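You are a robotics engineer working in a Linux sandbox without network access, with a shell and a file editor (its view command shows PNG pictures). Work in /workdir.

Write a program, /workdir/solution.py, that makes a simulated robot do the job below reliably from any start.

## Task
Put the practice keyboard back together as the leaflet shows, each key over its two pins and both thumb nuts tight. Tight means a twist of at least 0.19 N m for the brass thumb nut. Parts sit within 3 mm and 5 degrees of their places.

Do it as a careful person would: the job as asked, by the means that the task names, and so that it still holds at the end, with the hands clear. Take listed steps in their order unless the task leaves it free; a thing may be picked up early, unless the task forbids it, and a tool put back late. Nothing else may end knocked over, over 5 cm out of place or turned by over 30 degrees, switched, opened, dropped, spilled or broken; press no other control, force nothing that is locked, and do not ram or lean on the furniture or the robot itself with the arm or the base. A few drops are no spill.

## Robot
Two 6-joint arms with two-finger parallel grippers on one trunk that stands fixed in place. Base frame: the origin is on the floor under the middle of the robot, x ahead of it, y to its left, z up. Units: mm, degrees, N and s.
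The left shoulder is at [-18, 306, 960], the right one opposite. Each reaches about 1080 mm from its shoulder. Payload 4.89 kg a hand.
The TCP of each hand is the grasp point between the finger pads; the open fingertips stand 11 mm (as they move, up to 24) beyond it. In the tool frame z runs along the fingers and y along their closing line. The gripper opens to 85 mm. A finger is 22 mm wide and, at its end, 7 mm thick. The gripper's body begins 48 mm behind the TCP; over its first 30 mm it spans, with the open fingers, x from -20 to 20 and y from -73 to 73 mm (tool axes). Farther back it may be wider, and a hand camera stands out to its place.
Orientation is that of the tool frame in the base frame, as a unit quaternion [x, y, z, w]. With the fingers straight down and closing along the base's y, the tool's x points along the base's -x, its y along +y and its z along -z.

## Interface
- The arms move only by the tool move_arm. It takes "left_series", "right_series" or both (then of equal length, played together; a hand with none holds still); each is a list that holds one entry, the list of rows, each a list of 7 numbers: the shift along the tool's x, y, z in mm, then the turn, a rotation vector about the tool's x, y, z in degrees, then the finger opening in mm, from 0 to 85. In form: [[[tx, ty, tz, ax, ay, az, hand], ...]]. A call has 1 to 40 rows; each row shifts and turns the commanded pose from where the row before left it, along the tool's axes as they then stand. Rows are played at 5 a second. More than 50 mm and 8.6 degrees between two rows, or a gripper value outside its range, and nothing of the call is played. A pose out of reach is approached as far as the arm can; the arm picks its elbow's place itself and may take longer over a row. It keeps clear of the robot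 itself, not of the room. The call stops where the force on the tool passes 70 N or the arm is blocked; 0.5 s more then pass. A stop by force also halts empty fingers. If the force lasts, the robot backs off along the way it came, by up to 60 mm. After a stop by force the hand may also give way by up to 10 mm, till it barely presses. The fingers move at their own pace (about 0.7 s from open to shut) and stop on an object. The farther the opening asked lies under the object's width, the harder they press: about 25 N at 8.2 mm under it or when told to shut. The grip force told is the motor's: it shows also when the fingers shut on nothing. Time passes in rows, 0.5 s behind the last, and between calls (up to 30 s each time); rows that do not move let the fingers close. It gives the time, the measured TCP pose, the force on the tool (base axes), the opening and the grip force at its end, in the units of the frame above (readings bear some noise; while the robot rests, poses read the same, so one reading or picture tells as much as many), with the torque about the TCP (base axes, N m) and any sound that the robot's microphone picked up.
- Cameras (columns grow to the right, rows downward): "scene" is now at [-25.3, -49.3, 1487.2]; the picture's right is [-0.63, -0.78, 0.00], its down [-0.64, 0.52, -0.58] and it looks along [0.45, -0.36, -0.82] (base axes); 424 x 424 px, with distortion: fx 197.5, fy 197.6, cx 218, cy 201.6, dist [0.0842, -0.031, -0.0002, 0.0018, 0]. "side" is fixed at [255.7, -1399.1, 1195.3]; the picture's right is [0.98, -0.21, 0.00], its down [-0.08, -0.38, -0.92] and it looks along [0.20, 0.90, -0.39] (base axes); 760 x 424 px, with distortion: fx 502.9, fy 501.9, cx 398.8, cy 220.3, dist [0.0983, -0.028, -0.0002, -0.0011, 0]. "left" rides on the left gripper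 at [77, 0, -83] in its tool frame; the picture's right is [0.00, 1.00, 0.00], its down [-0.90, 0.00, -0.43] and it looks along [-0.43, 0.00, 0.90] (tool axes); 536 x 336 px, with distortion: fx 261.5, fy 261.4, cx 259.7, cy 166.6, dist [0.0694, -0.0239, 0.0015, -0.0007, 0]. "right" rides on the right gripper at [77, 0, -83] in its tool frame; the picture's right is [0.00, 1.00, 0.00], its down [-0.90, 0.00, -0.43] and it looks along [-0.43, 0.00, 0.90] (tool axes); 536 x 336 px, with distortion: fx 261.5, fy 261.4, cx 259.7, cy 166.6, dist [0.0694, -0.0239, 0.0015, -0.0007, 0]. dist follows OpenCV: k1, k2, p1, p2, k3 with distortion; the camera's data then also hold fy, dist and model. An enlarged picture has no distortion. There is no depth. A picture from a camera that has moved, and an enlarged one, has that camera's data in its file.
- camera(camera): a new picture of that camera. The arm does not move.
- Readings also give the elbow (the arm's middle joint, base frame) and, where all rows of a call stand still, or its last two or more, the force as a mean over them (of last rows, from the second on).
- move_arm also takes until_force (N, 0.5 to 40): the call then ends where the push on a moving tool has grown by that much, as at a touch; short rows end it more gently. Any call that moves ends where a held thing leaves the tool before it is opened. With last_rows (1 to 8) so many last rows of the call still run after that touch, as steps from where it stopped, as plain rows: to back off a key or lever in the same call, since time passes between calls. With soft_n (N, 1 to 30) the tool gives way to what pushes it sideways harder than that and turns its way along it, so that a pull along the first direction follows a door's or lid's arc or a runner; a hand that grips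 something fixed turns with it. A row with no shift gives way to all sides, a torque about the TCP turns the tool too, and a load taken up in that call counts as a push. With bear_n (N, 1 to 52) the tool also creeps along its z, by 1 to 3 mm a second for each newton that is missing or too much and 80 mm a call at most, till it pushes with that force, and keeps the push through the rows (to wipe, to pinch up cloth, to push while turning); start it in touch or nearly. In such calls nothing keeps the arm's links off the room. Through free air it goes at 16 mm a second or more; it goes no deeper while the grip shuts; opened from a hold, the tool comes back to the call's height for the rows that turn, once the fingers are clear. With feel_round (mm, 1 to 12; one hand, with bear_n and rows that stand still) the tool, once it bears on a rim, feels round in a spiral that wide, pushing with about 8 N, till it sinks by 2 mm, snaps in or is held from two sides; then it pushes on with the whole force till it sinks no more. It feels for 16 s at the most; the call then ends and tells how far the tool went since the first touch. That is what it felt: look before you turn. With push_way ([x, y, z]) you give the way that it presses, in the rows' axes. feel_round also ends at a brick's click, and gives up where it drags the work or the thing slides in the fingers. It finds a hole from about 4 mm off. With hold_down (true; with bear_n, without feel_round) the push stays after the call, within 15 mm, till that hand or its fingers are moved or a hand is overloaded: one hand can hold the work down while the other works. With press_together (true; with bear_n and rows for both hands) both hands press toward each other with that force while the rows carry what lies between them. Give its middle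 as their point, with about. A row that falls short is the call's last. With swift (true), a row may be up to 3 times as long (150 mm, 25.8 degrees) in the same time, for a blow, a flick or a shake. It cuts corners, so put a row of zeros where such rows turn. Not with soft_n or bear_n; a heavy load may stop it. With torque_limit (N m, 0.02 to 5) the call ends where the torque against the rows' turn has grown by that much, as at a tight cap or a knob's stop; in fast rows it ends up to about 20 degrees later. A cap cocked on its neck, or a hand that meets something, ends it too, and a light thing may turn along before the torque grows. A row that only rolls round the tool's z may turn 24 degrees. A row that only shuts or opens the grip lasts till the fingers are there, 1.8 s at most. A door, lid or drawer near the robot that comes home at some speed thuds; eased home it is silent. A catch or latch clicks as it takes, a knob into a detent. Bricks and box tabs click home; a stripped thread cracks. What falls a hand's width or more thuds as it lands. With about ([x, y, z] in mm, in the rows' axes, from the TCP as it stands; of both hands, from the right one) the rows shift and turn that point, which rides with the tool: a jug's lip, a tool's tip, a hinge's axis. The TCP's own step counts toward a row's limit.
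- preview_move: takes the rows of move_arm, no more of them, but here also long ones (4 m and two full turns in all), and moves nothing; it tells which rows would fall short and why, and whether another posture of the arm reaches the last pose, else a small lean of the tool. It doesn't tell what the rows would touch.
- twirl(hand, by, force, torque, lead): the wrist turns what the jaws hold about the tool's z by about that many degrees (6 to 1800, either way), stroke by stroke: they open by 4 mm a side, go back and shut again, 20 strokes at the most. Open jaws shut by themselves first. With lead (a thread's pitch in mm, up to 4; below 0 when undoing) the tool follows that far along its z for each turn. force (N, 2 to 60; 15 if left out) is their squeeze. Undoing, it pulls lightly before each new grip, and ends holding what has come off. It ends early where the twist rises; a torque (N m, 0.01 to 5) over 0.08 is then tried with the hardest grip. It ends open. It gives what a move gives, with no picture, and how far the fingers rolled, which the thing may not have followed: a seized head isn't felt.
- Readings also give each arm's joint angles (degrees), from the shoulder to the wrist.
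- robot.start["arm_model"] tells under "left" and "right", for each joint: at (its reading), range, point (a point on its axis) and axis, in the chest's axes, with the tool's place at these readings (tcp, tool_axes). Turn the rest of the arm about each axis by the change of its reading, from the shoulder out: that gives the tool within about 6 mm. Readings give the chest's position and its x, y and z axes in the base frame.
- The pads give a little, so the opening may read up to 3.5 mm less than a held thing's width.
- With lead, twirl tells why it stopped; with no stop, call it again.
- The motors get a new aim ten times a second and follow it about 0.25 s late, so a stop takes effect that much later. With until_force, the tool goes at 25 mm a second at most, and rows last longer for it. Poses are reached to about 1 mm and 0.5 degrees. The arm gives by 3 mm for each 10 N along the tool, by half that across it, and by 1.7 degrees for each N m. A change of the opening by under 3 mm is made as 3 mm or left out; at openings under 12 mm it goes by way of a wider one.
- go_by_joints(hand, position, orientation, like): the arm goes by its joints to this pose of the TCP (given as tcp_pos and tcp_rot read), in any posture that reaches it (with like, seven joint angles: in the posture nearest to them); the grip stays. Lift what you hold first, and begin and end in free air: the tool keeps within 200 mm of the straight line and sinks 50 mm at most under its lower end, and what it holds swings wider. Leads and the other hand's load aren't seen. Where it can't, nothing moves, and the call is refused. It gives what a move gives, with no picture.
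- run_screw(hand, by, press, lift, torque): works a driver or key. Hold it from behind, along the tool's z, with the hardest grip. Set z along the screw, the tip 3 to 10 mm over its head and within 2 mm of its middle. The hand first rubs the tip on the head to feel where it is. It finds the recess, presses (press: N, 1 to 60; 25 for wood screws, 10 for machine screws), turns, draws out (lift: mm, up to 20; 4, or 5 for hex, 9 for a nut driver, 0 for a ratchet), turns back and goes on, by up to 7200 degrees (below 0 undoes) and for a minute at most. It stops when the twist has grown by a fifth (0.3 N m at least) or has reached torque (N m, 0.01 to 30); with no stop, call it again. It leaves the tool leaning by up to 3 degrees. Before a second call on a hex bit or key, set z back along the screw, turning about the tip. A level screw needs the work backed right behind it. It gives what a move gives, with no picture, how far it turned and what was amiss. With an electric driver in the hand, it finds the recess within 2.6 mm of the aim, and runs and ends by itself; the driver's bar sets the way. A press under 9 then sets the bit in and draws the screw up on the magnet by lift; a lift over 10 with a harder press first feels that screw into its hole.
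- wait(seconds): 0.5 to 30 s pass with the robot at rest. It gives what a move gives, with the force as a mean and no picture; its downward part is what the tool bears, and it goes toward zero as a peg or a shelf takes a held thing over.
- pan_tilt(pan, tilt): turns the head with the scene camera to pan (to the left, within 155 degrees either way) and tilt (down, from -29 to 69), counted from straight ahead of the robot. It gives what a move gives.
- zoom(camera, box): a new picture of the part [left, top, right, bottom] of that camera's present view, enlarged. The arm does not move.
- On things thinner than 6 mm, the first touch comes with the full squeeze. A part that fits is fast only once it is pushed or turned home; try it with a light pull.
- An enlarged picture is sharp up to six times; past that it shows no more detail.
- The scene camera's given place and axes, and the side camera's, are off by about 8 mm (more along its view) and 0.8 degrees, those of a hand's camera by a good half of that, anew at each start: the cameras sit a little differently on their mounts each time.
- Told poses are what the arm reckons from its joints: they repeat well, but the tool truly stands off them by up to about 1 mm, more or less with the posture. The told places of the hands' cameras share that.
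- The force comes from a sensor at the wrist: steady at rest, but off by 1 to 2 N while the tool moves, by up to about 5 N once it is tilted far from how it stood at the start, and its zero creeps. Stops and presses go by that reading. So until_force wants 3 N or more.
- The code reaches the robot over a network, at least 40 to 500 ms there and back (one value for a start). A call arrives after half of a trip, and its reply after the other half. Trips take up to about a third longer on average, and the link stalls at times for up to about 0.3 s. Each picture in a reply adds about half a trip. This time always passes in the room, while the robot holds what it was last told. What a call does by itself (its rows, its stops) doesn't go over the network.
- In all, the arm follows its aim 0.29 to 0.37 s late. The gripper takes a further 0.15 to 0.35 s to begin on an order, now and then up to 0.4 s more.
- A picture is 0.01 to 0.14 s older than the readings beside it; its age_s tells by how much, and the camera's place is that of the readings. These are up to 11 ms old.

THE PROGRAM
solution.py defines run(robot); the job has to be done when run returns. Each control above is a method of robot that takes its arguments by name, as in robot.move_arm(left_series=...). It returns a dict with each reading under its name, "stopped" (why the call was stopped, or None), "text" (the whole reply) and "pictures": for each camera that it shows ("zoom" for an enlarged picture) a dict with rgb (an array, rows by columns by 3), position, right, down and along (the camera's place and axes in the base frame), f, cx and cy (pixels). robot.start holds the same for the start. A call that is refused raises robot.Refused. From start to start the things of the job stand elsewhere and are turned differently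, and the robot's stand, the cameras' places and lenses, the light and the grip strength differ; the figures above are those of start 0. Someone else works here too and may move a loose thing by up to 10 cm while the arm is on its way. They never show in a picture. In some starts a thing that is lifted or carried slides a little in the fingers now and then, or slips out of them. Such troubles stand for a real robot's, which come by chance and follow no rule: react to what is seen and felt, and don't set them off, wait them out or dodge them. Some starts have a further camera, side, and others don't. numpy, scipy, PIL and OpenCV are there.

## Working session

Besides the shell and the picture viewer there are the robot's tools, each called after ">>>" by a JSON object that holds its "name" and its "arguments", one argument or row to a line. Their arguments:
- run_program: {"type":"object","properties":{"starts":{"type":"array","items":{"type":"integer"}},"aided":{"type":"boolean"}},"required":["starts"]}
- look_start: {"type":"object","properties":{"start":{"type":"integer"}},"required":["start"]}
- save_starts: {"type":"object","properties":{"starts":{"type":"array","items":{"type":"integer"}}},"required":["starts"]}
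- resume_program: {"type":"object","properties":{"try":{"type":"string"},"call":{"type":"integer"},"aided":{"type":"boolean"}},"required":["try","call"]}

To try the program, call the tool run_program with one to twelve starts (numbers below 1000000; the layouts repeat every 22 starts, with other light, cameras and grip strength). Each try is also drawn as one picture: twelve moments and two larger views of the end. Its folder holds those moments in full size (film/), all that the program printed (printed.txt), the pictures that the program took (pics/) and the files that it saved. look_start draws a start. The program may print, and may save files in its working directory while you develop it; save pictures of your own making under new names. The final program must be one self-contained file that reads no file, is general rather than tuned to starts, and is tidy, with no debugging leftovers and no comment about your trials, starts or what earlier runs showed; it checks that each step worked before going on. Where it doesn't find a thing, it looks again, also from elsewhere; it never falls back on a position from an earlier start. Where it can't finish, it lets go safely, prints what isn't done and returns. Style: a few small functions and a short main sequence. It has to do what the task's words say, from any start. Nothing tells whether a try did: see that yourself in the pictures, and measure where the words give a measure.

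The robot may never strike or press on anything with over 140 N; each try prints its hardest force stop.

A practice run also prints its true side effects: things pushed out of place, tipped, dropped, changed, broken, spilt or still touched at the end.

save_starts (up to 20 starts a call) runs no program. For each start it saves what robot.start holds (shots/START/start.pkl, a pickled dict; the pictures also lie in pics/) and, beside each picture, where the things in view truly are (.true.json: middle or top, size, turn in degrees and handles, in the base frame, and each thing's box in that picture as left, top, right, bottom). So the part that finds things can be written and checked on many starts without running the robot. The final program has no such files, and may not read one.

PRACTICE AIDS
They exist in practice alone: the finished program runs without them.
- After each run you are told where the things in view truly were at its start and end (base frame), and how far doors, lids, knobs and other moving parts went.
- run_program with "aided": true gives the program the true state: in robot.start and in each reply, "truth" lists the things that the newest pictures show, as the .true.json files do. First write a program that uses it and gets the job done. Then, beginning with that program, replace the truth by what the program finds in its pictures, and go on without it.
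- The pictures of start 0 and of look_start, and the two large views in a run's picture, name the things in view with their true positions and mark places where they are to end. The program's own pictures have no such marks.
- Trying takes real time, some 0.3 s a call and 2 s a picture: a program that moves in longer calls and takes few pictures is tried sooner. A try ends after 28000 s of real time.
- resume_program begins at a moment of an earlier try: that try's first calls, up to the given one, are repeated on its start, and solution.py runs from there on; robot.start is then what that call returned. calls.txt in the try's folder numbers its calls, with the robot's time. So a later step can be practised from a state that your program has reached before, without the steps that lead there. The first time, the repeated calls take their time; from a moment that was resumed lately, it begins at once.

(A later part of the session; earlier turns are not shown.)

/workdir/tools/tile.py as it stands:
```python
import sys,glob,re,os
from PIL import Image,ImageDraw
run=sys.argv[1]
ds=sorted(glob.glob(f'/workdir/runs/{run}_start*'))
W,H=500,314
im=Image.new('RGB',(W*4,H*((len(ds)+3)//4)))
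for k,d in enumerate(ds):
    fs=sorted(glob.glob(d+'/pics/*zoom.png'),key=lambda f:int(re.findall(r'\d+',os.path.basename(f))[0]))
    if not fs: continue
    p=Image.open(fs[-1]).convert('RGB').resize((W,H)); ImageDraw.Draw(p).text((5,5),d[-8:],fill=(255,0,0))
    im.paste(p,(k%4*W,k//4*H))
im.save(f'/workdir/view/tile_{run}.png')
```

>>> {"name": "run_program", "arguments": {
  "starts": [164,165,168,169,170,171,172,173,174,175,176,177]
}}

```text
start 164: the program ran to its end; ended at 1443 s after 930 calls; force stops 0; side effects: none; picture: runs/043_start164/film.png
truly, at the start (base frame, mm): key frame middle [453.0, -666.0, 798.0], turned 0.0 degrees; red dot key middle [340.0, -308.0, 769.0], turned -90.0 degrees; black key middle [329.0, -780.0, 775.0], turned -90.0 degrees; orange dot key middle [530.0, -364.0, 769.0], turned -90.0 degrees; black key middle [329.0, -828.0, 775.0], turned -90.0 degrees; yellow dot key middle [340.0, -196.0, 769.0], turned -90.0 degrees; green dot key middle [253.0, -546.0, 769.0], turned -164.0 degrees; black key middle [329.0, -876.0, 775.0], turned -90.0 degrees; teal dot key middle [516.0, -142.0, 760.0], turned 96.0 degrees; black key middle [329.0, -924.0, 775.0], turned -90.0 degrees; blue dot key middle [340.0, -252.0, 769.0], turned -90.0 degrees; black key middle [315.0, -981.0, 775.0], turned 69.0 degrees; purple dot key middle [530.0, -420.0, 769.0], turned -90.0 degrees; wide red dot key middle [340.0, -364.0, 769.0], turned -90.0 degrees; contact strip middle [447.0, -903.0, 764.0], turned 102.0 degrees; cheek block middle [530.0, -252.0, 776.0], turned -90.0 degrees
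truly, at the end (base frame, mm): key frame middle [453.0, -665.0, 798.0], turned 0.0 degrees; red dot key middle [371.0, -664.0, 799.0], turned 1.0 degrees; black key middle [503.0, -639.0, 805.0], turned 0.0 degrees; orange dot key middle [394.0, -663.0, 799.0], turned 0.0 degrees; black key middle [450.0, -640.0, 805.0], turned 1.0 degrees; yellow dot key middle [418.0, -663.0, 799.0], turned 0.0 degrees; green dot key middle [441.0, -663.0, 799.0], turned 0.0 degrees; black key middle [381.0, -639.0, 805.0], turned 0.0 degrees; teal dot key middle [464.0, -663.0, 799.0], turned 0.0 degrees; black key middle [408.0, -640.0, 805.0], turned 1.0 degrees; blue dot key middle [488.0, -663.0, 799.0], turned 1.0 degrees; black key middle [477.0, -639.0, 805.0], turned 0.0 degrees; purple dot key middle [512.0, -663.0, 799.0], turned 0.0 degrees; wide red dot key middle [535.0, -662.0, 799.0], turned 0.0 degrees; contact strip middle [453.0, -650.0, 782.0], turned -180.0 degrees; cheek block middle [560.0, -662.0, 794.0], turned 0.0 degrees
A thumb nut took a twist of 0.41 N m.
A thumb nut took a twist of 0.39 N m.
The keyboard is together and both thumb nuts are tight.

start 165: the program ran to its end; ended at 2157 s after 1202 calls; force stops 0; side effects: none; picture: runs/043_start165/film.png
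truly, at the start (base frame, mm): key frame middle [581.0, -107.0, 798.0], turned 123.0 degrees; red dot key middle [540.0, 192.0, 769.0], turned -90.0 degrees; black key middle [529.0, -280.0, 775.0], turned -90.0 degrees; orange dot key middle [730.0, 136.0, 769.0], turned -90.0 degrees; black key middle [516.0, -334.0, 775.0], turned 73.0 degrees; yellow dot key middle [540.0, 304.0, 769.0], turned -90.0 degrees; green dot key middle [540.0, 80.0, 769.0], turned -90.0 degrees; black key middle [529.0, -376.0, 775.0], turned -90.0 degrees; teal dot key middle [730.0, 192.0, 769.0], turned -90.0 degrees; black key middle [504.0, -423.0, 775.0], turned 69.0 degrees; blue dot key middle [540.0, 248.0, 769.0], turned -90.0 degrees; black key middle [551.0, -519.0, 775.0], turned -81.0 degrees; purple dot key middle [847.0, 99.0, 767.0], turned 91.0 degrees; wide red dot key middle [540.0, 136.0, 769.0], turned -90.0 degrees; contact strip middle [650.0, -390.0, 764.0], turned -90.0 degrees; cheek block middle [730.0, 248.0, 776.0], turned -90.0 degrees
truly, at the end (base frame, mm): key frame middle [580.0, -107.0, 798.0], turned 123.0 degrees; red dot key middle [625.0, -176.0, 799.0], turned 123.0 degrees; black key middle [561.0, -125.0, 805.0], turned 124.0 degrees; orange dot key middle [611.0, -158.0, 799.0], turned 123.0 degrees; black key middle [546.0, -102.0, 805.0], turned 123.0 degrees; yellow dot key middle [597.0, -137.0, 799.0], turned 123.0 degrees; green dot key middle [584.0, -119.0, 799.0], turned 123.0 degrees; black key middle [531.0, -79.0, 805.0], turned 123.0 degrees; teal dot key middle [572.0, -99.0, 799.0], turned 123.0 degrees; black key middle [584.0, -159.0, 805.0], turned 123.0 degrees; blue dot key middle [560.0, -79.0, 799.0], turned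 123.0 degrees; black key middle [599.0, -182.0, 805.0], turned 123.0 degrees; purple dot key middle [547.0, -59.0, 799.0], turned 124.0 degrees; wide red dot key middle [533.0, -40.0, 799.0], turned 123.0 degrees; contact strip middle [567.0, -115.0, 782.0], turned -56.0 degrees; cheek block middle [520.0, -20.0, 794.0], turned 124.0 degrees
Mishap: the right arm was stopped in row 4 (right hand): the held thing left the tool; the commanded pose is now the measured one.
Mishap: the left arm was stopped in row 5 (left hand): the held thing left the tool; the commanded pose is now the measured one.
Mishap: the left arm was stopped in row 5 (left hand): the held thing left the tool; the commanded pose is now the measured one.
A thumb nut took a twist of 0.31 N m.
A thumb nut took a twist of 0.38 N m.
The keyboard is together and both thumb nuts are tight.

start 168: the program ran to its end; ended at 1643 s after 1101 calls; force stops 0; side effects: none; picture: runs/043_start168/film.png
truly, at the start (base frame, mm): key frame middle [662.0, -11.0, 798.0], turned 35.0 degrees; red dot key middle [423.0, 129.0, 769.0], turned -45.0 degrees; black key middle [706.0, -151.0, 775.0], turned 139.0 degrees; orange dot key middle [597.0, 223.0, 769.0], turned -45.0 degrees; black key middle [780.0, -229.0, 775.0], turned 92.0 degrees; yellow dot key middle [288.0, 233.0, 761.0], turned -168.0 degrees; green dot key middle [502.0, 49.0, 769.0], turned -45.0 degrees; black key middle [817.0, -281.0, 775.0], turned -45.0 degrees; teal dot key middle [557.0, 263.0, 769.0], turned -45.0 degrees; black key middle [850.0, -315.0, 775.0], turned -45.0 degrees; blue dot key middle [383.0, 168.0, 769.0], turned -45.0 degrees; black key middle [884.0, -349.0, 775.0], turned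 -45.0 degrees; purple dot key middle [636.0, 184.0, 769.0], turned -45.0 degrees; wide red dot key middle [462.0, 89.0, 769.0], turned -45.0 degrees; contact strip middle [974.0, -279.0, 764.0], turned 124.0 degrees; cheek block middle [518.0, 303.0, 776.0], turned -45.0 degrees
truly, at the end (base frame, mm): key frame middle [661.0, -10.0, 798.0], turned 35.0 degrees; red dot key middle [593.0, -56.0, 799.0], turned 35.0 degrees; black key middle [587.0, -31.0, 805.0], turned 35.0 degrees; orange dot key middle [612.0, -42.0, 799.0], turned 34.0 degrees; black key middle [688.0, 39.0, 805.0], turned 35.0 degrees; yellow dot key middle [631.0, -29.0, 799.0], turned 35.0 degrees; green dot key middle [650.0, -16.0, 799.0], turned 35.0 degrees; black key middle [666.0, 24.0, 805.0], turned 35.0 degrees; teal dot key middle [670.0, -2.0, 799.0], turned 35.0 degrees; black key middle [611.0, -16.0, 805.0], turned 35.0 degrees; blue dot key middle [689.0, 12.0, 799.0], turned 35.0 degrees; black key middle [644.0, 8.0, 805.0], turned 35.0 degrees; purple dot key middle [708.0, 25.0, 799.0], turned 35.0 degrees; wide red dot key middle [727.0, 39.0, 799.0], turned 35.0 degrees; contact strip middle [653.0, 1.0, 782.0], turned -145.0 degrees; cheek block middle [573.0, -69.0, 794.0], turned 35.0 degrees
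Mishap: the thumb nut does not show on its stud.
A thumb nut took a twist of 0.35 N m.
Mishap: the thumb nut does not show on its stud.
A thumb nut took a twist of 0.32 N m.
The keyboard is together and both thumb nuts are tight.

start 169: the program ran to its end; ended at 1592 s after 987 calls; force stops 0; side effects: none; picture: runs/043_start169/film.png
truly, at the start (base frame, mm): key frame middle [676.0, 11.0, 798.0], turned 142.0 degrees; red dot key middle [423.0, 199.0, 769.0], turned -45.0 degrees; black key middle [749.0, -142.0, 775.0], turned -45.0 degrees; orange dot key middle [597.0, 294.0, 769.0], turned -45.0 degrees; black key middle [773.0, -171.0, 775.0], turned 129.0 degrees; yellow dot key middle [325.0, 262.0, 769.0], turned 131.0 degrees; green dot key middle [527.0, -29.0, 769.0], turned -136.0 degrees; black key middle [817.0, -210.0, 775.0], turned -45.0 degrees; teal dot key middle [557.0, 334.0, 769.0], turned -45.0 degrees; black key middle [850.0, -244.0, 775.0], turned -45.0 degrees; blue dot key middle [383.0, 239.0, 769.0], turned -45.0 degrees; black key middle [893.0, -320.0, 775.0], turned 162.0 degrees; purple dot key middle [636.0, 255.0, 769.0], turned -45.0 degrees; wide red dot key middle [462.0, 160.0, 769.0], turned -45.0 degrees; contact strip middle [912.0, -134.0, 764.0], turned -45.0 degrees; cheek block middle [571.0, 433.0, 776.0], turned 146.0 degrees
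truly, at the end (base frame, mm): key frame middle [675.0, 11.0, 798.0], turned 142.0 degrees; red dot key middle [739.0, -41.0, 799.0], turned 142.0 degrees; black key middle [642.0, 5.0, 805.0], turned 142.0 degrees; orange dot key middle [721.0, -26.0, 799.0], turned 142.0 degrees; black key middle [620.0, 22.0, 805.0], turned 143.0 degrees; yellow dot key middle [702.0, -12.0, 799.0], turned 142.0 degrees; green dot key middle [684.0, 2.0, 799.0], turned 142.0 degrees; black key middle [695.0, -36.0, 805.0], turned 142.0 degrees; teal dot key middle [666.0, 17.0, 799.0], turned 142.0 degrees; black key middle [717.0, -53.0, 805.0], turned 142.0 degrees; blue dot key middle [647.0, 31.0, 799.0], turned 142.0 degrees; black key middle [663.0, -11.0, 805.0], turned 142.0 degrees; purple dot key middle [627.0, 45.0, 799.0], turned 143.0 degrees; wide red dot key middle [609.0, 60.0, 799.0], turned 142.0 degrees; contact strip middle [667.0, -1.0, 782.0], turned -37.0 degrees; cheek block middle [590.0, 74.0, 794.0], turned 142.0 degrees
A thumb nut took a twist of 0.43 N m.
A thumb nut took a twist of 0.35 N m.
The keyboard is together and both thumb nuts are tight.

start 170: the program ran to its end; ended at 1571 s after 1244 calls; force stops 0; side effects: none; picture: runs/043_start170/film.png
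truly, at the start (base frame, mm): key frame middle [661.0, -121.0, 798.0], turned -78.0 degrees; red dot key middle [423.0, 58.0, 769.0], turned -45.0 degrees; black key middle [749.0, -284.0, 775.0], turned -45.0 degrees; orange dot key middle [597.0, 153.0, 769.0], turned -45.0 degrees; black key middle [783.0, -318.0, 775.0], turned -45.0 degrees; yellow dot key middle [344.0, 137.0, 769.0], turned -45.0 degrees; green dot key middle [481.0, -31.0, 769.0], turned -45.0 degrees; black key middle [817.0, -352.0, 775.0], turned -45.0 degrees; teal dot key middle [620.0, 260.0, 769.0], turned 147.0 degrees; black key middle [850.0, -386.0, 775.0], turned -45.0 degrees; blue dot key middle [295.0, 166.0, 760.0], turned -47.0 degrees; black key middle [884.0, -420.0, 775.0], turned -45.0 degrees; purple dot key middle [636.0, 113.0, 769.0], turned -45.0 degrees; wide red dot key middle [462.0, 18.0, 769.0], turned -45.0 degrees; contact strip middle [901.0, -287.0, 764.0], turned 140.0 degrees; cheek block middle [518.0, 232.0, 776.0], turned -45.0 degrees
truly, at the end (base frame, mm): key frame middle [662.0, -120.0, 798.0], turned -78.0 degrees; red dot key middle [647.0, -39.0, 799.0], turned -78.0 degrees; black key middle [691.0, -137.0, 805.0], turned -78.0 degrees; orange dot key middle [650.0, -62.0, 799.0], turned -78.0 degrees; black key middle [672.0, -43.0, 805.0], turned -78.0 degrees; yellow dot key middle [655.0, -86.0, 799.0], turned -78.0 degrees; green dot key middle [661.0, -108.0, 799.0], turned -78.0 degrees; black key middle [686.0, -111.0, 805.0], turned -78.0 degrees; teal dot key middle [666.0, -131.0, 799.0], turned -77.0 degrees; black key middle [676.0, -71.0, 805.0], turned -78.0 degrees; blue dot key middle [671.0, -154.0, 799.0], turned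 -78.0 degrees; black key middle [698.0, -164.0, 805.0], turned -78.0 degrees; purple dot key middle [675.0, -177.0, 799.0], turned -78.0 degrees; wide red dot key middle [680.0, -200.0, 799.0], turned -78.0 degrees; contact strip middle [676.0, -117.0, 782.0], turned -78.0 degrees; cheek block middle [642.0, -16.0, 794.0], turned -78.0 degrees
A thumb nut took a twist of 0.36 N m.
A thumb nut took a twist of 0.41 N m.
The keyboard is together and both thumb nuts are tight.

start 171: the program ran to its end; ended at 1690 s after 961 calls; force stops 0; side effects: none; picture: runs/043_start171/film.png
truly, at the start (base frame, mm): key frame middle [433.0, -550.0, 798.0], turned -90.0 degrees; red dot key middle [340.0, -258.0, 769.0], turned -90.0 degrees; black key middle [309.0, -731.0, 775.0], turned 88.0 degrees; orange dot key middle [530.0, -314.0, 769.0], turned -90.0 degrees; black key middle [329.0, -778.0, 775.0], turned -90.0 degrees; yellow dot key middle [340.0, -146.0, 769.0], turned -90.0 degrees; green dot key middle [340.0, -370.0, 769.0], turned -90.0 degrees; black key middle [329.0, -826.0, 775.0], turned -90.0 degrees; teal dot key middle [530.0, -258.0, 769.0], turned -90.0 degrees; black key middle [329.0, -874.0, 775.0], turned -90.0 degrees; blue dot key middle [340.0, -202.0, 769.0], turned -90.0 degrees; black key middle [401.0, -1022.0, 756.0], turned 94.0 degrees; purple dot key middle [530.0, -370.0, 769.0], turned -90.0 degrees; wide red dot key middle [340.0, -314.0, 769.0], turned -90.0 degrees; contact strip middle [450.0, -840.0, 764.0], turned -90.0 degrees; cheek block middle [530.0, -202.0, 776.0], turned -90.0 degrees
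truly, at the end (base frame, mm): key frame middle [433.0, -550.0, 798.0], turned -90.0 degrees; red dot key middle [435.0, -467.0, 799.0], turned -90.0 degrees; black key middle [459.0, -546.0, 805.0], turned -90.0 degrees; orange dot key middle [434.0, -491.0, 799.0], turned -90.0 degrees; black key middle [459.0, -505.0, 805.0], turned -90.0 degrees; yellow dot key middle [435.0, -514.0, 799.0], turned -90.0 degrees; green dot key middle [436.0, -538.0, 799.0], turned -90.0 degrees; black key middle [458.0, -477.0, 805.0], turned -89.0 degrees; teal dot key middle [435.0, -561.0, 799.0], turned -90.0 degrees; black key middle [459.0, -573.0, 805.0], turned -90.0 degrees; blue dot key middle [436.0, -585.0, 799.0], turned -89.0 degrees; black key middle [458.0, -600.0, 805.0], turned -89.0 degrees; purple dot key middle [435.0, -608.0, 799.0], turned -89.0 degrees; wide red dot key middle [436.0, -632.0, 799.0], turned -90.0 degrees; contact strip middle [448.0, -549.0, 782.0], turned -90.0 degrees; cheek block middle [435.0, -444.0, 794.0], turned -89.0 degrees
A thumb nut took a twist of 0.30 N m.
A thumb nut took a twist of 0.32 N m.
The keyboard is together and both thumb nuts are tight.

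start 172: the program ran to its end; ended at 1571 s after 981 calls; force stops 0; side effects: none; picture: runs/043_start172/film.png
truly, at the start (base frame, mm): key frame middle [660.0, -38.0, 798.0], turned 105.0 degrees; red dot key middle [423.0, 129.0, 769.0], turned -45.0 degrees; black key middle [749.0, -213.0, 775.0], turned -45.0 degrees; orange dot key middle [597.0, 223.0, 769.0], turned -45.0 degrees; black key middle [783.0, -247.0, 775.0], turned -45.0 degrees; yellow dot key middle [344.0, 208.0, 769.0], turned -45.0 degrees; green dot key middle [502.0, 49.0, 769.0], turned -45.0 degrees; black key middle [817.0, -281.0, 775.0], turned -45.0 degrees; teal dot key middle [557.0, 263.0, 769.0], turned -45.0 degrees; black key middle [850.0, -315.0, 775.0], turned -45.0 degrees; blue dot key middle [383.0, 168.0, 769.0], turned -45.0 degrees; black key middle [933.0, -351.0, 775.0], turned 57.0 degrees; purple dot key middle [636.0, 184.0, 769.0], turned -45.0 degrees; wide red dot key middle [462.0, 89.0, 769.0], turned -45.0 degrees; contact strip middle [912.0, -205.0, 764.0], turned -45.0 degrees; cheek block middle [518.0, 303.0, 776.0], turned -45.0 degrees
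truly, at the end (base frame, mm): key frame middle [659.0, -38.0, 798.0], turned 105.0 degrees; red dot key middle [678.0, -119.0, 799.0], turned 105.0 degrees; black key middle [653.0, -116.0, 805.0], turned 105.0 degrees; orange dot key middle [673.0, -96.0, 799.0], turned 105.0 degrees; black key middle [636.0, -48.0, 805.0], turned 104.0 degrees; yellow dot key middle [667.0, -73.0, 799.0], turned 105.0 degrees; green dot key middle [660.0, -51.0, 799.0], turned 105.0 degrees; black key middle [646.0, -88.0, 805.0], turned 105.0 degrees; teal dot key middle [655.0, -28.0, 799.0], turned 105.0 degrees; black key middle [622.0, 4.0, 805.0], turned 105.0 degrees; blue dot key middle [649.0, -4.0, 799.0], turned 105.0 degrees; black key middle [629.0, -22.0, 805.0], turned 105.0 degrees; purple dot key middle [642.0, 18.0, 799.0], turned 105.0 degrees; wide red dot key middle [638.0, 41.0, 799.0], turned 105.0 degrees; contact strip middle [645.0, -42.0, 782.0], turned 105.0 degrees; cheek block middle [630.0, 64.0, 794.0], turned 105.0 degrees
A thumb nut took a twist of 0.34 N m.
A thumb nut took a twist of 0.38 N m.
The keyboard is together and both thumb nuts are tight.

start 173: the program ran to its end; ended at 1532 s after 831 calls; force stops 0; side effects: none; picture: runs/043_start173/film.png
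truly, at the start (base frame, mm): key frame middle [433.0, -600.0, 798.0], turned -90.0 degrees; red dot key middle [340.0, -308.0, 769.0], turned -90.0 degrees; black key middle [329.0, -780.0, 775.0], turned -90.0 degrees; orange dot key middle [663.0, -357.0, 766.0], turned -80.0 degrees; black key middle [329.0, -828.0, 775.0], turned -90.0 degrees; yellow dot key middle [340.0, -196.0, 769.0], turned -90.0 degrees; green dot key middle [332.0, -243.0, 769.0], turned -90.0 degrees; black key middle [350.0, -892.0, 775.0], turned -87.0 degrees; teal dot key middle [530.0, -308.0, 769.0], turned -90.0 degrees; black key middle [329.0, -924.0, 775.0], turned -90.0 degrees; blue dot key middle [278.0, -554.0, 769.0], turned -11.0 degrees; black key middle [379.0, -1002.0, 775.0], turned 162.0 degrees; purple dot key middle [530.0, -420.0, 769.0], turned -90.0 degrees; wide red dot key middle [340.0, -364.0, 769.0], turned -90.0 degrees; contact strip middle [450.0, -890.0, 764.0], turned -90.0 degrees; cheek block middle [530.0, -252.0, 776.0], turned -90.0 degrees
truly, at the end (base frame, mm): key frame middle [434.0, -600.0, 798.0], turned -90.0 degrees; red dot key middle [436.0, -518.0, 799.0], turned -90.0 degrees; black key middle [460.0, -527.0, 805.0], turned -90.0 degrees; orange dot key middle [436.0, -541.0, 799.0], turned -90.0 degrees; black key middle [459.0, -555.0, 805.0], turned -90.0 degrees; yellow dot key middle [436.0, -565.0, 799.0], turned -90.0 degrees; green dot key middle [436.0, -588.0, 799.0], turned -90.0 degrees; black key middle [459.0, -623.0, 805.0], turned -90.0 degrees; teal dot key middle [436.0, -611.0, 799.0], turned -90.0 degrees; black key middle [460.0, -650.0, 805.0], turned -90.0 degrees; blue dot key middle [437.0, -635.0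, 799.0], turned -90.0 degrees; black key middle [459.0, -596.0, 805.0], turned -91.0 degrees; purple dot key middle [436.0, -659.0, 799.0], turned -90.0 degrees; wide red dot key middle [436.0, -682.0, 799.0], turned -90.0 degrees; contact strip middle [449.0, -600.0, 782.0], turned -90.0 degrees; cheek block middle [435.0, -706.0, 794.0], turned -90.0 degrees
A thumb nut took a twist of 0.31 N m.
A thumb nut took a twist of 0.37 N m.
The keyboard is together and both thumb nuts are tight.

start 174: the program ran to its end; ended at 1599 s after 1213 calls; force stops 0; side effects: none; picture: runs/043_start174/film.png
truly, at the start (base frame, mm): key frame middle [433.0, -100.0, 798.0], turned -90.0 degrees; red dot key middle [340.0, 192.0, 769.0], turned -90.0 degrees; black key middle [329.0, -280.0, 775.0], turned -90.0 degrees; orange dot key middle [530.0, 136.0, 769.0], turned -90.0 degrees; black key middle [329.0, -328.0, 775.0], turned -90.0 degrees; yellow dot key middle [340.0, 304.0, 769.0], turned -90.0 degrees; green dot key middle [289.0, 7.0, 769.0], turned 2.0 degrees; black key middle [335.0, -386.0, 775.0], turned 85.0 degrees; teal dot key middle [586.0, 358.0, 760.0], turned 92.0 degrees; black key middle [309.0, -435.0, 775.0], turned 80.0 degrees; blue dot key middle [340.0, 248.0, 769.0], turned -90.0 degrees; black key middle [329.0, -472.0, 775.0], turned -90.0 degrees; purple dot key middle [620.0, 89.0, 769.0], turned -87.0 degrees; wide red dot key middle [340.0, 136.0, 769.0], turned -90.0 degrees; contact strip middle [438.0, -347.0, 764.0], turned -76.0 degrees; cheek block middle [530.0, 248.0, 776.0], turned -90.0 degrees
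truly, at the end (base frame, mm): key frame middle [433.0, -100.0, 798.0], turned -90.0 degrees; red dot key middle [434.0, -18.0, 799.0], turned -91.0 degrees; black key middle [459.0, -26.0, 805.0], turned -90.0 degrees; orange dot key middle [434.0, -41.0, 799.0], turned -90.0 degrees; black key middle [458.0, -55.0, 805.0], turned -90.0 degrees; yellow dot key middle [435.0, -65.0, 799.0], turned -90.0 degrees; green dot key middle [436.0, -88.0, 799.0], turned -90.0 degrees; black key middle [458.0, -96.0, 805.0], turned -90.0 degrees; teal dot key middle [435.0, -112.0, 799.0], turned -90.0 degrees; black key middle [459.0, -123.0, 805.0], turned -89.0 degrees; blue dot key middle [434.0, -135.0, 799.0], turned -90.0 degrees; black key middle [458.0, -150.0, 805.0], turned -90.0 degrees; purple dot key middle [436.0, -158.0, 799.0], turned -90.0 degrees; wide red dot key middle [435.0, -182.0, 799.0], turned -90.0 degrees; contact strip middle [448.0, -100.0, 782.0], turned 90.0 degrees; cheek block middle [435.0, 7.0, 794.0], turned -90.0 degrees
Mishap: the left arm was stopped in row 5 (left hand): the held thing left the tool; the commanded pose is now the measured one.
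Mishap: the left arm fell short of its goal.
Mishap: the left arm fell short of its goal.
A thumb nut took a twist of 0.30 N m.
A thumb nut took a twist of 0.29 N m.
The keyboard is together and both thumb nuts are tight.

start 175: the program ran to its end; ended at 1822 s after 1104 calls; force stops 0; side effects: none; picture: runs/043_start175/film.png
truly, at the start (base frame, mm): key frame middle [677.0, -243.0, 798.0], turned -42.0 degrees; red dot key middle [458.0, -48.0, 769.0], turned -45.0 degrees; black key middle [885.0, -254.0, 775.0], turned -132.0 degrees; orange dot key middle [632.0, 47.0, 769.0], turned -45.0 degrees; black key middle [818.0, -424.0, 775.0], turned -45.0 degrees; yellow dot key middle [379.0, 31.0, 769.0], turned -45.0 degrees; green dot key middle [537.0, -127.0, 769.0], turned -45.0 degrees; black key middle [852.0, -458.0, 775.0], turned -45.0 degrees; teal dot key middle [704.0, 168.0, 766.0], turned -45.0 degrees; black key middle [886.0, -492.0, 775.0], turned -45.0 degrees; blue dot key middle [419.0, -8.0, 769.0], turned -45.0 degrees; black key middle [920.0, -526.0, 775.0], turned -45.0 degrees; purple dot key middle [672.0, 7.0, 769.0], turned -45.0 degrees; wide red dot key middle [498.0, -88.0, 769.0], turned -45.0 degrees; contact strip middle [948.0, -382.0, 764.0], turned -45.0 degrees; cheek block middle [637.0, 196.0, 775.0], turned 111.0 degrees
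truly, at the end (base frame, mm): key frame middle [678.0, -242.0, 798.0], turned -42.0 degrees; red dot key middle [617.0, -187.0, 799.0], turned -42.0 degrees; black key middle [640.0, -175.0, 805.0], turned -41.0 degrees; orange dot key middle [635.0, -203.0, 799.0], turned -42.0 degrees; black key middle [692.0, -221.0, 805.0], turned -42.0 degrees; yellow dot key middle [652.0, -217.0, 799.0], turned -42.0 degrees; green dot key middle [671.0, -233.0, 799.0], turned -42.0 degrees; black key middle [661.0, -194.0, 805.0], turned -42.0 degrees; teal dot key middle [687.0, -249.0, 799.0], turned -42.0 degrees; black key middle [712.0, -239.0, 805.0], turned -43.0 degrees; blue dot key middle [705.0, -264.0, 799.0], turned -42.0 degrees; black key middle [732.0, -256.0, 805.0], turned -42.0 degrees; purple dot key middle [723.0, -280.0, 799.0], turned -42.0 degrees; wide red dot key middle [740.0, -297.0, 799.0], turned -42.0 degrees; contact strip middle [688.0, -231.0, 782.0], turned -42.0 degrees; cheek block middle [758.0, -311.0, 794.0], turned -42.0 degrees
A thumb nut took a twist of 0.33 N m.
A thumb nut took a twist of 0.29 N m.
The keyboard is together and both thumb nuts are tight.

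start 176: the program ran to its end; ended at 1393 s after 886 calls; force stops 0; side effects: none; picture: runs/043_start176/film.png
truly, at the start (base frame, mm): key frame middle [479.0, -528.0, 798.0], turned -90.0 degrees; red dot key middle [386.0, -235.0, 769.0], turned -90.0 degrees; black key middle [374.0, -707.0, 775.0], turned -90.0 degrees; orange dot key middle [661.0, -280.0, 769.0], turned 85.0 degrees; black key middle [374.0, -755.0, 775.0], turned -90.0 degrees; yellow dot key middle [387.0, -123.0, 769.0], turned -90.0 degrees; green dot key middle [333.0, -407.0, 769.0], turned -175.0 degrees; black key middle [374.0, -803.0, 775.0], turned -90.0 degrees; teal dot key middle [576.0, -236.0, 769.0], turned -90.0 degrees; black key middle [374.0, -851.0, 775.0], turned -90.0 degrees; blue dot key middle [386.0, -179.0, 769.0], turned -90.0 degrees; black key middle [373.0, -899.0, 775.0], turned -90.0 degrees; purple dot key middle [576.0, -348.0, 769.0], turned -90.0 degrees; wide red dot key middle [386.0, -291.0, 769.0], turned -90.0 degrees; contact strip middle [482.0, -877.0, 764.0], turned 100.0 degrees; cheek block middle [576.0, -180.0, 776.0], turned -90.0 degrees
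truly, at the end (base frame, mm): key frame middle [479.0, -528.0, 798.0], turned -90.0 degrees; red dot key middle [481.0, -445.0, 799.0], turned -90.0 degrees; black key middle [504.0, -455.0, 805.0], turned -90.0 degrees; orange dot key middle [481.0, -469.0, 799.0], turned -91.0 degrees; black key middle [504.0, -483.0, 805.0], turned -90.0 degrees; yellow dot key middle [481.0, -492.0, 799.0], turned -90.0 degrees; green dot key middle [481.0, -516.0, 799.0], turned -90.0 degrees; black key middle [503.0, -525.0, 805.0], turned -90.0 degrees; teal dot key middle [481.0, -540.0, 799.0], turned -90.0 degrees; black key middle [503.0, -551.0, 805.0], turned -90.0 degrees; blue dot key middle [481.0, -562.0, 799.0], turned -90.0 degrees; black key middle [504.0, -578.0, 805.0], turned -90.0 degrees; purple dot key middle [480.0, -586.0, 799.0], turned -90.0 degrees; wide red dot key middle [480.0, -610.0, 799.0], turned -90.0 degrees; contact strip middle [493.0, -528.0, 782.0], turned 90.0 degrees; cheek block middle [481.0, -422.0, 794.0], turned -90.0 degrees
Mishap: the right arm was stopped in row 1 (right hand): the held thing left the tool; the commanded pose is now the measured one.
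A thumb nut took a twist of 0.28 N m.
A thumb nut took a twist of 0.34 N m.
The keyboard is together and both thumb nuts are tight.

start 177: the program ran to its end; ended at 2484 s after 1806 calls; force stops 0; side effects: none; picture: runs/043_start177/film.png
truly, at the start (base frame, mm): key frame middle [677.0, -75.0, 798.0], turned 54.0 degrees; red dot key middle [423.0, 129.0, 769.0], turned -45.0 degrees; black key middle [758.0, -225.0, 775.0], turned -42.0 degrees; orange dot key middle [597.0, 223.0, 769.0], turned -45.0 degrees; black key middle [783.0, -247.0, 775.0], turned -45.0 degrees; yellow dot key middle [317.0, 200.0, 769.0], turned 119.0 degrees; green dot key middle [502.0, 49.0, 769.0], turned -45.0 degrees; black key middle [817.0, -281.0, 775.0], turned -45.0 degrees; teal dot key middle [557.0, 263.0, 769.0], turned -45.0 degrees; black key middle [850.0, -315.0, 775.0], turned -45.0 degrees; blue dot key middle [383.0, 168.0, 769.0], turned -45.0 degrees; black key middle [884.0, -349.0, 775.0], turned -45.0 degrees; purple dot key middle [636.0, 184.0, 769.0], turned -45.0 degrees; wide red dot key middle [462.0, 89.0, 769.0], turned -45.0 degrees; contact strip middle [912.0, -205.0, 764.0], turned -45.0 degrees; cheek block middle [570.0, 369.0, 776.0], turned 128.0 degrees
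truly, at the end (base frame, mm): key frame middle [682.0, -70.0, 798.0], turned 52.0 degrees; red dot key middle [630.0, -134.0, 799.0], turned 53.0 degrees; black key middle [688.0, -25.0, 818.0], turned -128.0 degrees; orange dot key middle [644.0, -115.0, 799.0], turned 52.0 degrees; black key middle [739.0, -224.0, 775.0], turned 135.0 degrees; yellow dot key middle [658.0, -96.0, 799.0], turned 52.0 degrees; green dot key middle [672.0, -78.0, 799.0], turned 52.0 degrees; black key middle [616.0, -111.0, 805.0], turned 53.0 degrees; teal dot key middle [687.0, -60.0, 799.0], turned 52.0 degrees; black key middle [635.0, -90.0, 805.0], turned 52.0 degrees; blue dot key middle [703.0, -40.0, 799.0], turned 52.0 degrees; black key middle [659.0, -57.0, 805.0], turned 52.0 degrees; purple dot key middle [716.0, -22.0, 799.0], turned 53.0 degrees; wide red dot key middle [730.0, -3.0, 799.0], turned 52.0 degrees; contact strip middle [670.0, -61.0, 782.0], turned 53.0 degrees; cheek block middle [570.0, 369.0, 776.0], turned 128.0 degrees
Mishap: the left arm was stopped in row 5 (left hand): the held thing left the tool; the commanded pose is now the measured one.
Mishap: the left arm was stopped in row 5 (left hand): the held thing left the tool; the commanded pose is now the measured one.
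Mishap: the left arm was stopped in row 13 (left hand): the held thing left the tool; the commanded pose is now the measured one.
Mishap: the right arm was stopped in row 14 (right hand): the held thing left the tool; the commanded pose is now the measured one.
Mishap: the fingers cannot get at the black key.
Mishap: the black key does not go over its pins.
Mishap: the black key does not go over its pins.
Mishap: the black key does not go over its pins.
Mishap: the black key does not go over its pins.
Mishap: the black key does not go over its pins.
Mishap: the black key does not go over its pins.
Mishap: the black key does not go over its pins.
Mishap: the black key does not go over its pins.
Mishap: the black key does not go over its pins.
Mishap: the black key does not go over its pins.
Not done: seating the black key, seating the black key, seating the cheek block, seating the cheek block, seating the rail, seating the thumb nut, seating the thumb nut, tightening a thumb nut, tightening a thumb nut.
```

```bash
cd /workdir && mkdir -p keep043 && cp -r runs/043_start177 keep043/177 && cp -r runs/043_start168 keep043/168 && cp -r runs/043_start174 keep043/174 && python tools/tile.py 043 && ls keep043/177 && ls keep043/177/pics | wc -l && cat tools/sheet.py tools/cams.py && cat tools/replay.py
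```

```text
calls.txt
film
film.png
pics
printed.txt
solution.py
898
# sheet.py folder from to [cols] [w]: contact sheet of zoom pictures by number
import sys,glob,re,os
from PIL import Image,ImageDraw
num=lambda f:int(re.findall(r'\d+',os.path.basename(f))[0])
fs=sorted(glob.glob(sys.argv[1]+'/pics/*zoom.png'),key=num)
if ',' in sys.argv[2]: fs=[f for f in fs if str(num(f)) in sys.argv[2].split(',')]
else: fs=[f for f in fs if int(sys.argv[2])<=num(f)<=int(sys.argv[3])]
C=int(sys.argv[4]) if len(sys.argv)>4 else 5;W=int(sys.argv[5]) if len(sys.argv)>5 else 320;H=W*336//536
im=Image.new('RGB',(W*C,H*((len(fs)+C-1)//C)))
for k,f in enumerate(fs):
    p=Image.open(f).convert('RGB');p.thumbnail((W,H)) if W<=536 else None
    if W>536: p=p.resize((p.width*W//536,p.height*W//536),Image.BICUBIC)
    ImageDraw.Draw(p).text((5,5),str(num(f)),fill=(255,0,0));im.paste(p,(k%C*W,k//C*H))
im.save('/workdir/view/sheet.png');print(len(fs))
import sys,glob,re,os,json
num=lambda f:int(re.findall(r'\d+',os.path.basename(f))[0])
for f in sorted(glob.glob(sys.argv[1]+'/pics/*zoom.json'),key=num):
    if int(sys.argv[2])<=num(f)<=int(sys.argv[3]):
        d=json.load(open(f));print(num(f),*[round(x) for x in d['position']],'f%d'%d['f'],end=' | ')
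print()
from lib import *
import json,re
num=lambda f:int(re.findall(r'\d+',os.path.basename(f))[0])
class A: pass
def load(f,mount):
    d=json.load(open(f[:-4]+'.json'));d['rgb']=np.array(Image.open(f).convert('RGB'))
    v=View(d);a=A();a.mount=mount;a.pose=v.told@inv(CAMERA);a.width=85;return View(d,a)
def files(folder): return sorted(glob.glob(folder+'/*zoom.png'),key=num)
def rebuild(D,layout,frame,cal,surv,seated):
    """cal: {'left':(from,to),...} picture numbers; surv: (arm,from,to)"""
    if os.path.exists(D+'/st.pkl'): M,frame,mat,leaf=pickle.load(open(D+'/st.pkl','rb'))
    else:
        fs=files(D+'/pics');M={'left':np.eye(4),'right':np.eye(4)}
        for n,(a,c) in cal.items():
            vs=[load(f,M[n]) for f in fs if a<=num(f)<=c]
            frame,k=solve_mount(M[n],solve_mount(M[n],frame,vs)[0],vs);print(n,k,len(vs))
        vs=[load(f,M[surv[0]]) for f in fs if surv[1]<=num(f)<=surv[2]];m0=survey(layout)['matfit']
        s,mat=best(fit(Thing(MAT, m0 @ shift(u, v)), vs, (12, 12, 0.5, 0.05, 0.05, 1), searches=4) for u in range(-25, 26, 25) for v in (0, -25, 25))
        mat=shift(*mat.pose[:3, 3]) @ turn(z=heading(mat.pose[:3, 0]));s2,leaf=spot_leaflet(vs,mat);leaf=leaf.pose;print(s,s2)
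        pickle.dump((M,frame,mat,leaf),open(D+'/st.pkl','wb'))
    b=Bench(Fake(survey(layout)['start']));b.mat=mat;b.frame=frame;b.leaflet=Thing(LEAFLET,leaf)
    for a in b.arms:a.calibrated=a.name in cal;a.mount=M[a.name]
    for s in STEPS[:seated]: b.add_seated(Thing(s[0],s[1]))
    return b,lambda arm,*ns:[load(f'{D}/pics/{n:03d}_zoom.png',M[arm]) for n in ns]
K='/workdir/keep040/'
def b159(): return rebuild(K+'159',5,shift(601,-105,762)@turn(z=25),{'left':(61,78),'right':(85,103)},('right',23,47),3)
def b160(): return rebuild(K+'160',6,shift(483,-600,762)@turn(z=-90),{'right':(53,71)},('right',18,49),15)
F13=shift(689,-119,762)@turn(z=-134)
def b167(): return rebuild(K+'167',13,F13,{'left':(60,77),'right':(84,101)},('right',22,43),14)
def b145(): return rebuild(K+'145',13,F13,{'left':(59,76),'right':(82,99)},('right',22,42),18)
def show(b,t,s=0): print(t.shape.name,round(s,2),apply(inv(b.mat),t.middle).round(),roll_of(t.pose),'up',(inv(b.mat)@t.pose)[:3,2],'yaw',round(heading((inv(b.mat)@t.pose)[:3,1])))
```

View /workdir/view/tile_043.png

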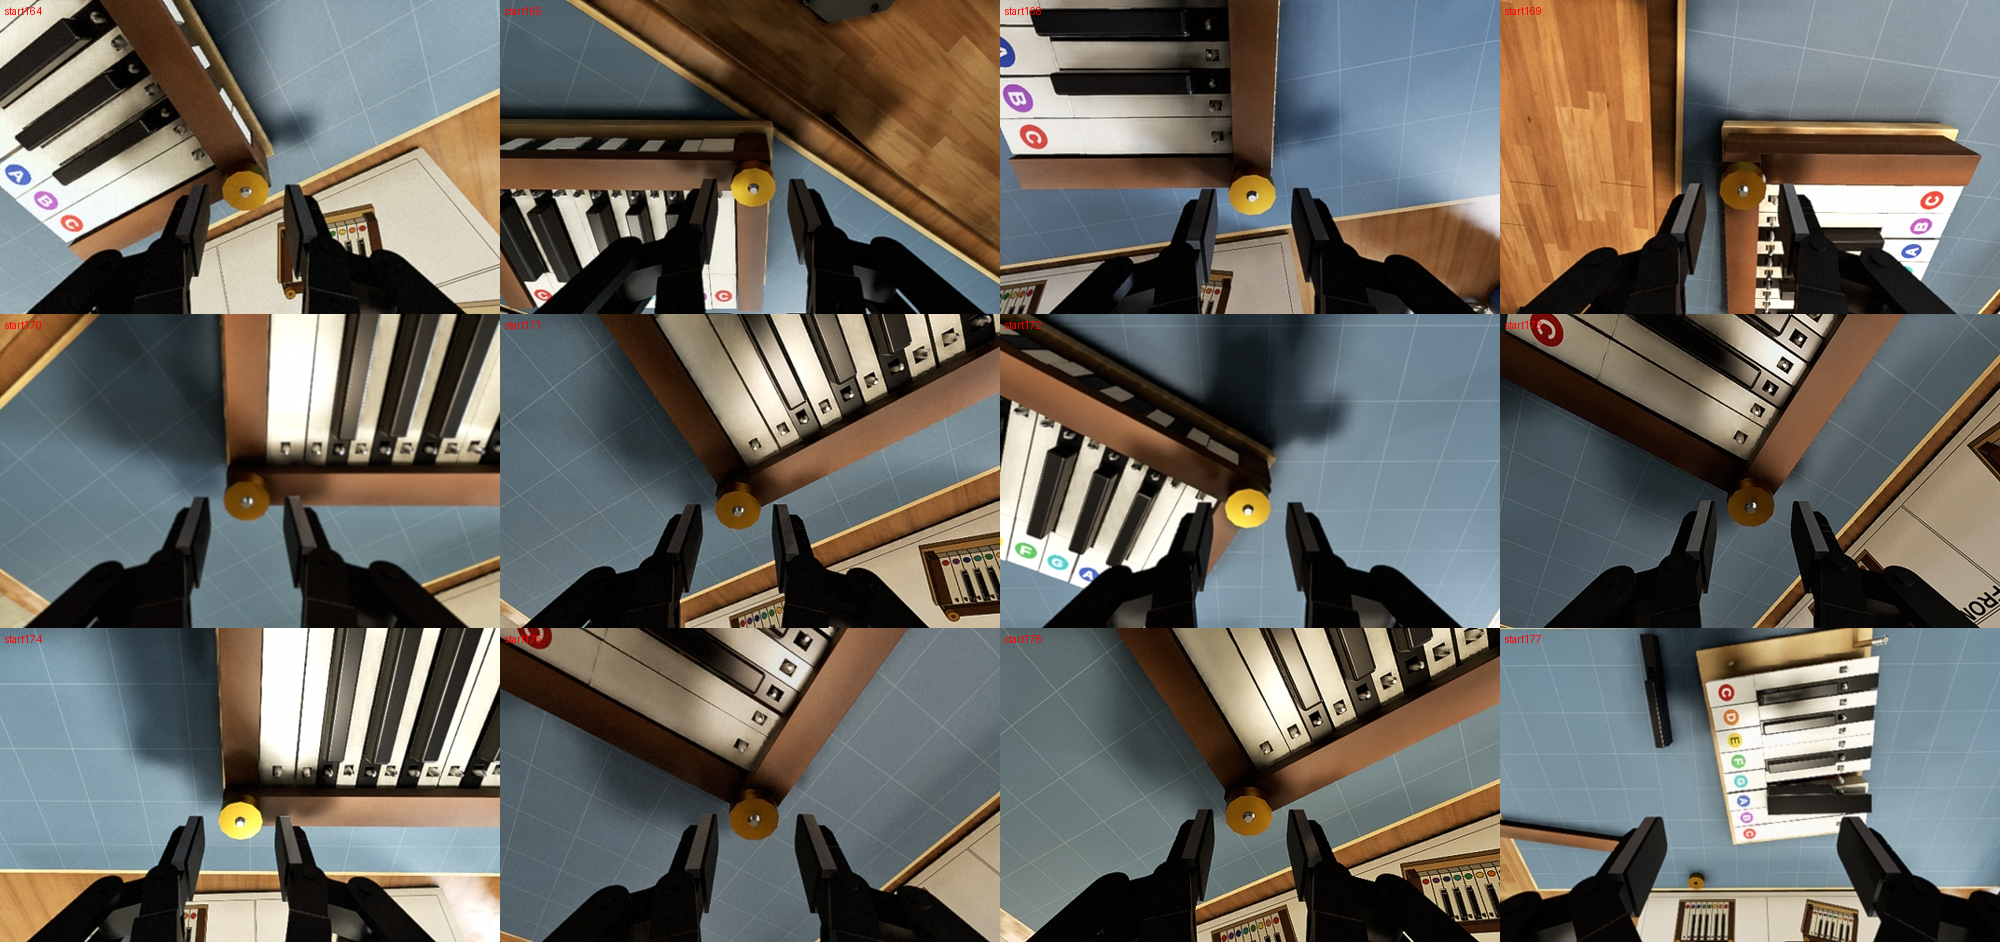

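```bash
cd /workdir && grep -n "left the tool" keep043/177/calls.txt | cut -c1-220; head -5 keep043/177/calls.txt | cut -c1-200; ls keep043/177/pics | tail -3; python tools/cams.py keep043/177 600 1000 | fold -w 200
```

```text
1 0.2 s preview_move
2 1.3 s move_arm
3 4.8 s move_arm
4 7.3 s move_arm
5 7.6 s zoom
992_zoom.png
995_zoom.json
995_zoom.png
623 521 148 924 f264 | 634 560 -124 1082 f264 | 637 630 -194 1082 f264 | 642 572 -29 1050 f264 | 646 684 -29 1053 f264 | 649 684 -142 1054 f264 | 652 587 -150 1008 f381 | 655 673 -1 1062 f400 | 658 50
6 -19 1016 f659 | 661 633 0 1067 f681 | 699 658 185 911 f264 | 705 656 42 976 f264 | 707 656 41 942 f264 | 713 547 -42 1014 f372 | 716 670 124 1016 f404 | 721 674 -220 1001 f563 | 724 781 -381 1029 f5
74 | 730 874 -224 935 f264 | 736 548 -71 982 f264 | 738 548 -70 948 f264 | 744 512 -220 1012 f390 | 747 639 -47 1064 f282 | 750 707 -251 1002 f578 | 753 814 -409 1032 f589 | 759 908 -258 936 f264 | 76
5 566 -47 983 f264 | 767 564 -48 948 f264 | 773 524 -205 1011 f401 | 776 652 -32 1064 f295 | 779 741 -282 1000 f589 | 782 804 -441 1022 f614 | 788 942 -293 933 f264 | 794 590 -14 982 f264 | 796 588 -1
3 947 f264 | 798 588 -14 946 f264 | 804 542 -185 1010 f416 | 807 628 -35 1065 f336 | 810 613 -175 1002 f549 | 813 773 -318 1033 f549 | 818 814 -164 937 f264 | 830 559 -123 1082 f264 | 833 630 -194 108
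2 f264 | 836 528 -66 1053 f264 | 839 641 -67 1052 f264 | 842 641 -180 1053 f264 | 845 552 -172 1010 f427 | 848 638 -23 1065 f351 | 851 558 -159 1032 f767 | 854 640 -6 1087 f679 | 863 536 -64 1053 f264
 | 866 649 -64 1052 f264 | 869 650 -178 1053 f264 | 872 552 -170 1010 f425 | 875 639 -22 1065 f348 | 878 642 -7 1087 f649 | 881 557 -158 1033 f695 | 887 560 -122 1083 f264 | 890 631 -193 1082 f264 | 8
93 498 -122 1053 f264 | 896 611 -122 1053 f264 | 899 611 -235 1053 f264 | 902 553 -171 1011 f423 | 905 639 -22 1065 f350 | 908 564 -137 1010 f802 | 911 653 10 1064 f723 | 914 543 -44 1053 f264 | 917 6
56 -45 1052 f264 | 920 657 -158 1053 f264 | 923 558 -158 1034 f767 | 926 641 -6 1086 f684 | 935 534 -65 1053 f264 | 938 647 -65 1053 f264 | 941 647 -178 1053 f264 | 944 551 -172 1010 f429 | 947 637 -2
3 1066 f351 | 950 536 -104 1053 f264 | 953 649 -104 1053 f264 | 956 649 -217 1053 f264 | 959 843 -459 1063 f264 | 962 887 -303 989 f264 | 965 815 -189 1019 f264 | 969 725 -340 1063 f264 | 972 606 -221
 1062 f264 | 975 744 -62 1044 f264 | 978 632 49 1044 f264 | 981 486 -102 1062 f264 | 984 368 17 1062 f264 | 989 553 201 1063 f264 | 992 434 320 1064 f264 | 995 250 137 1065 f264 | 1000 639 -189 1001 f
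552 | 
```

View /workdir/keep043/177/film.png

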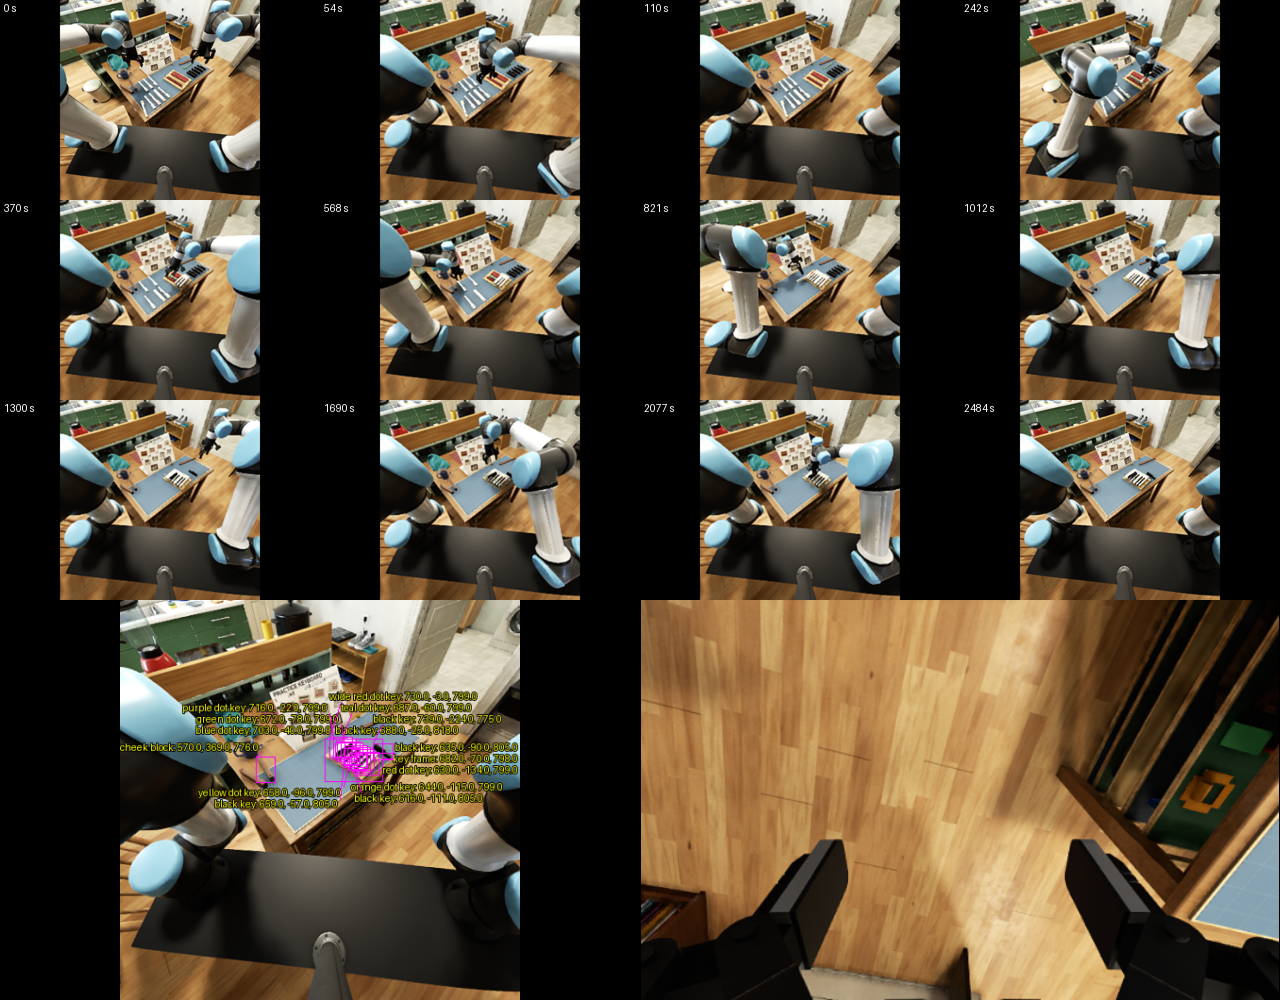

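```bash
cd /workdir && python tools/sheet.py keep043/177 804 947 6 330
```

```text
40
```

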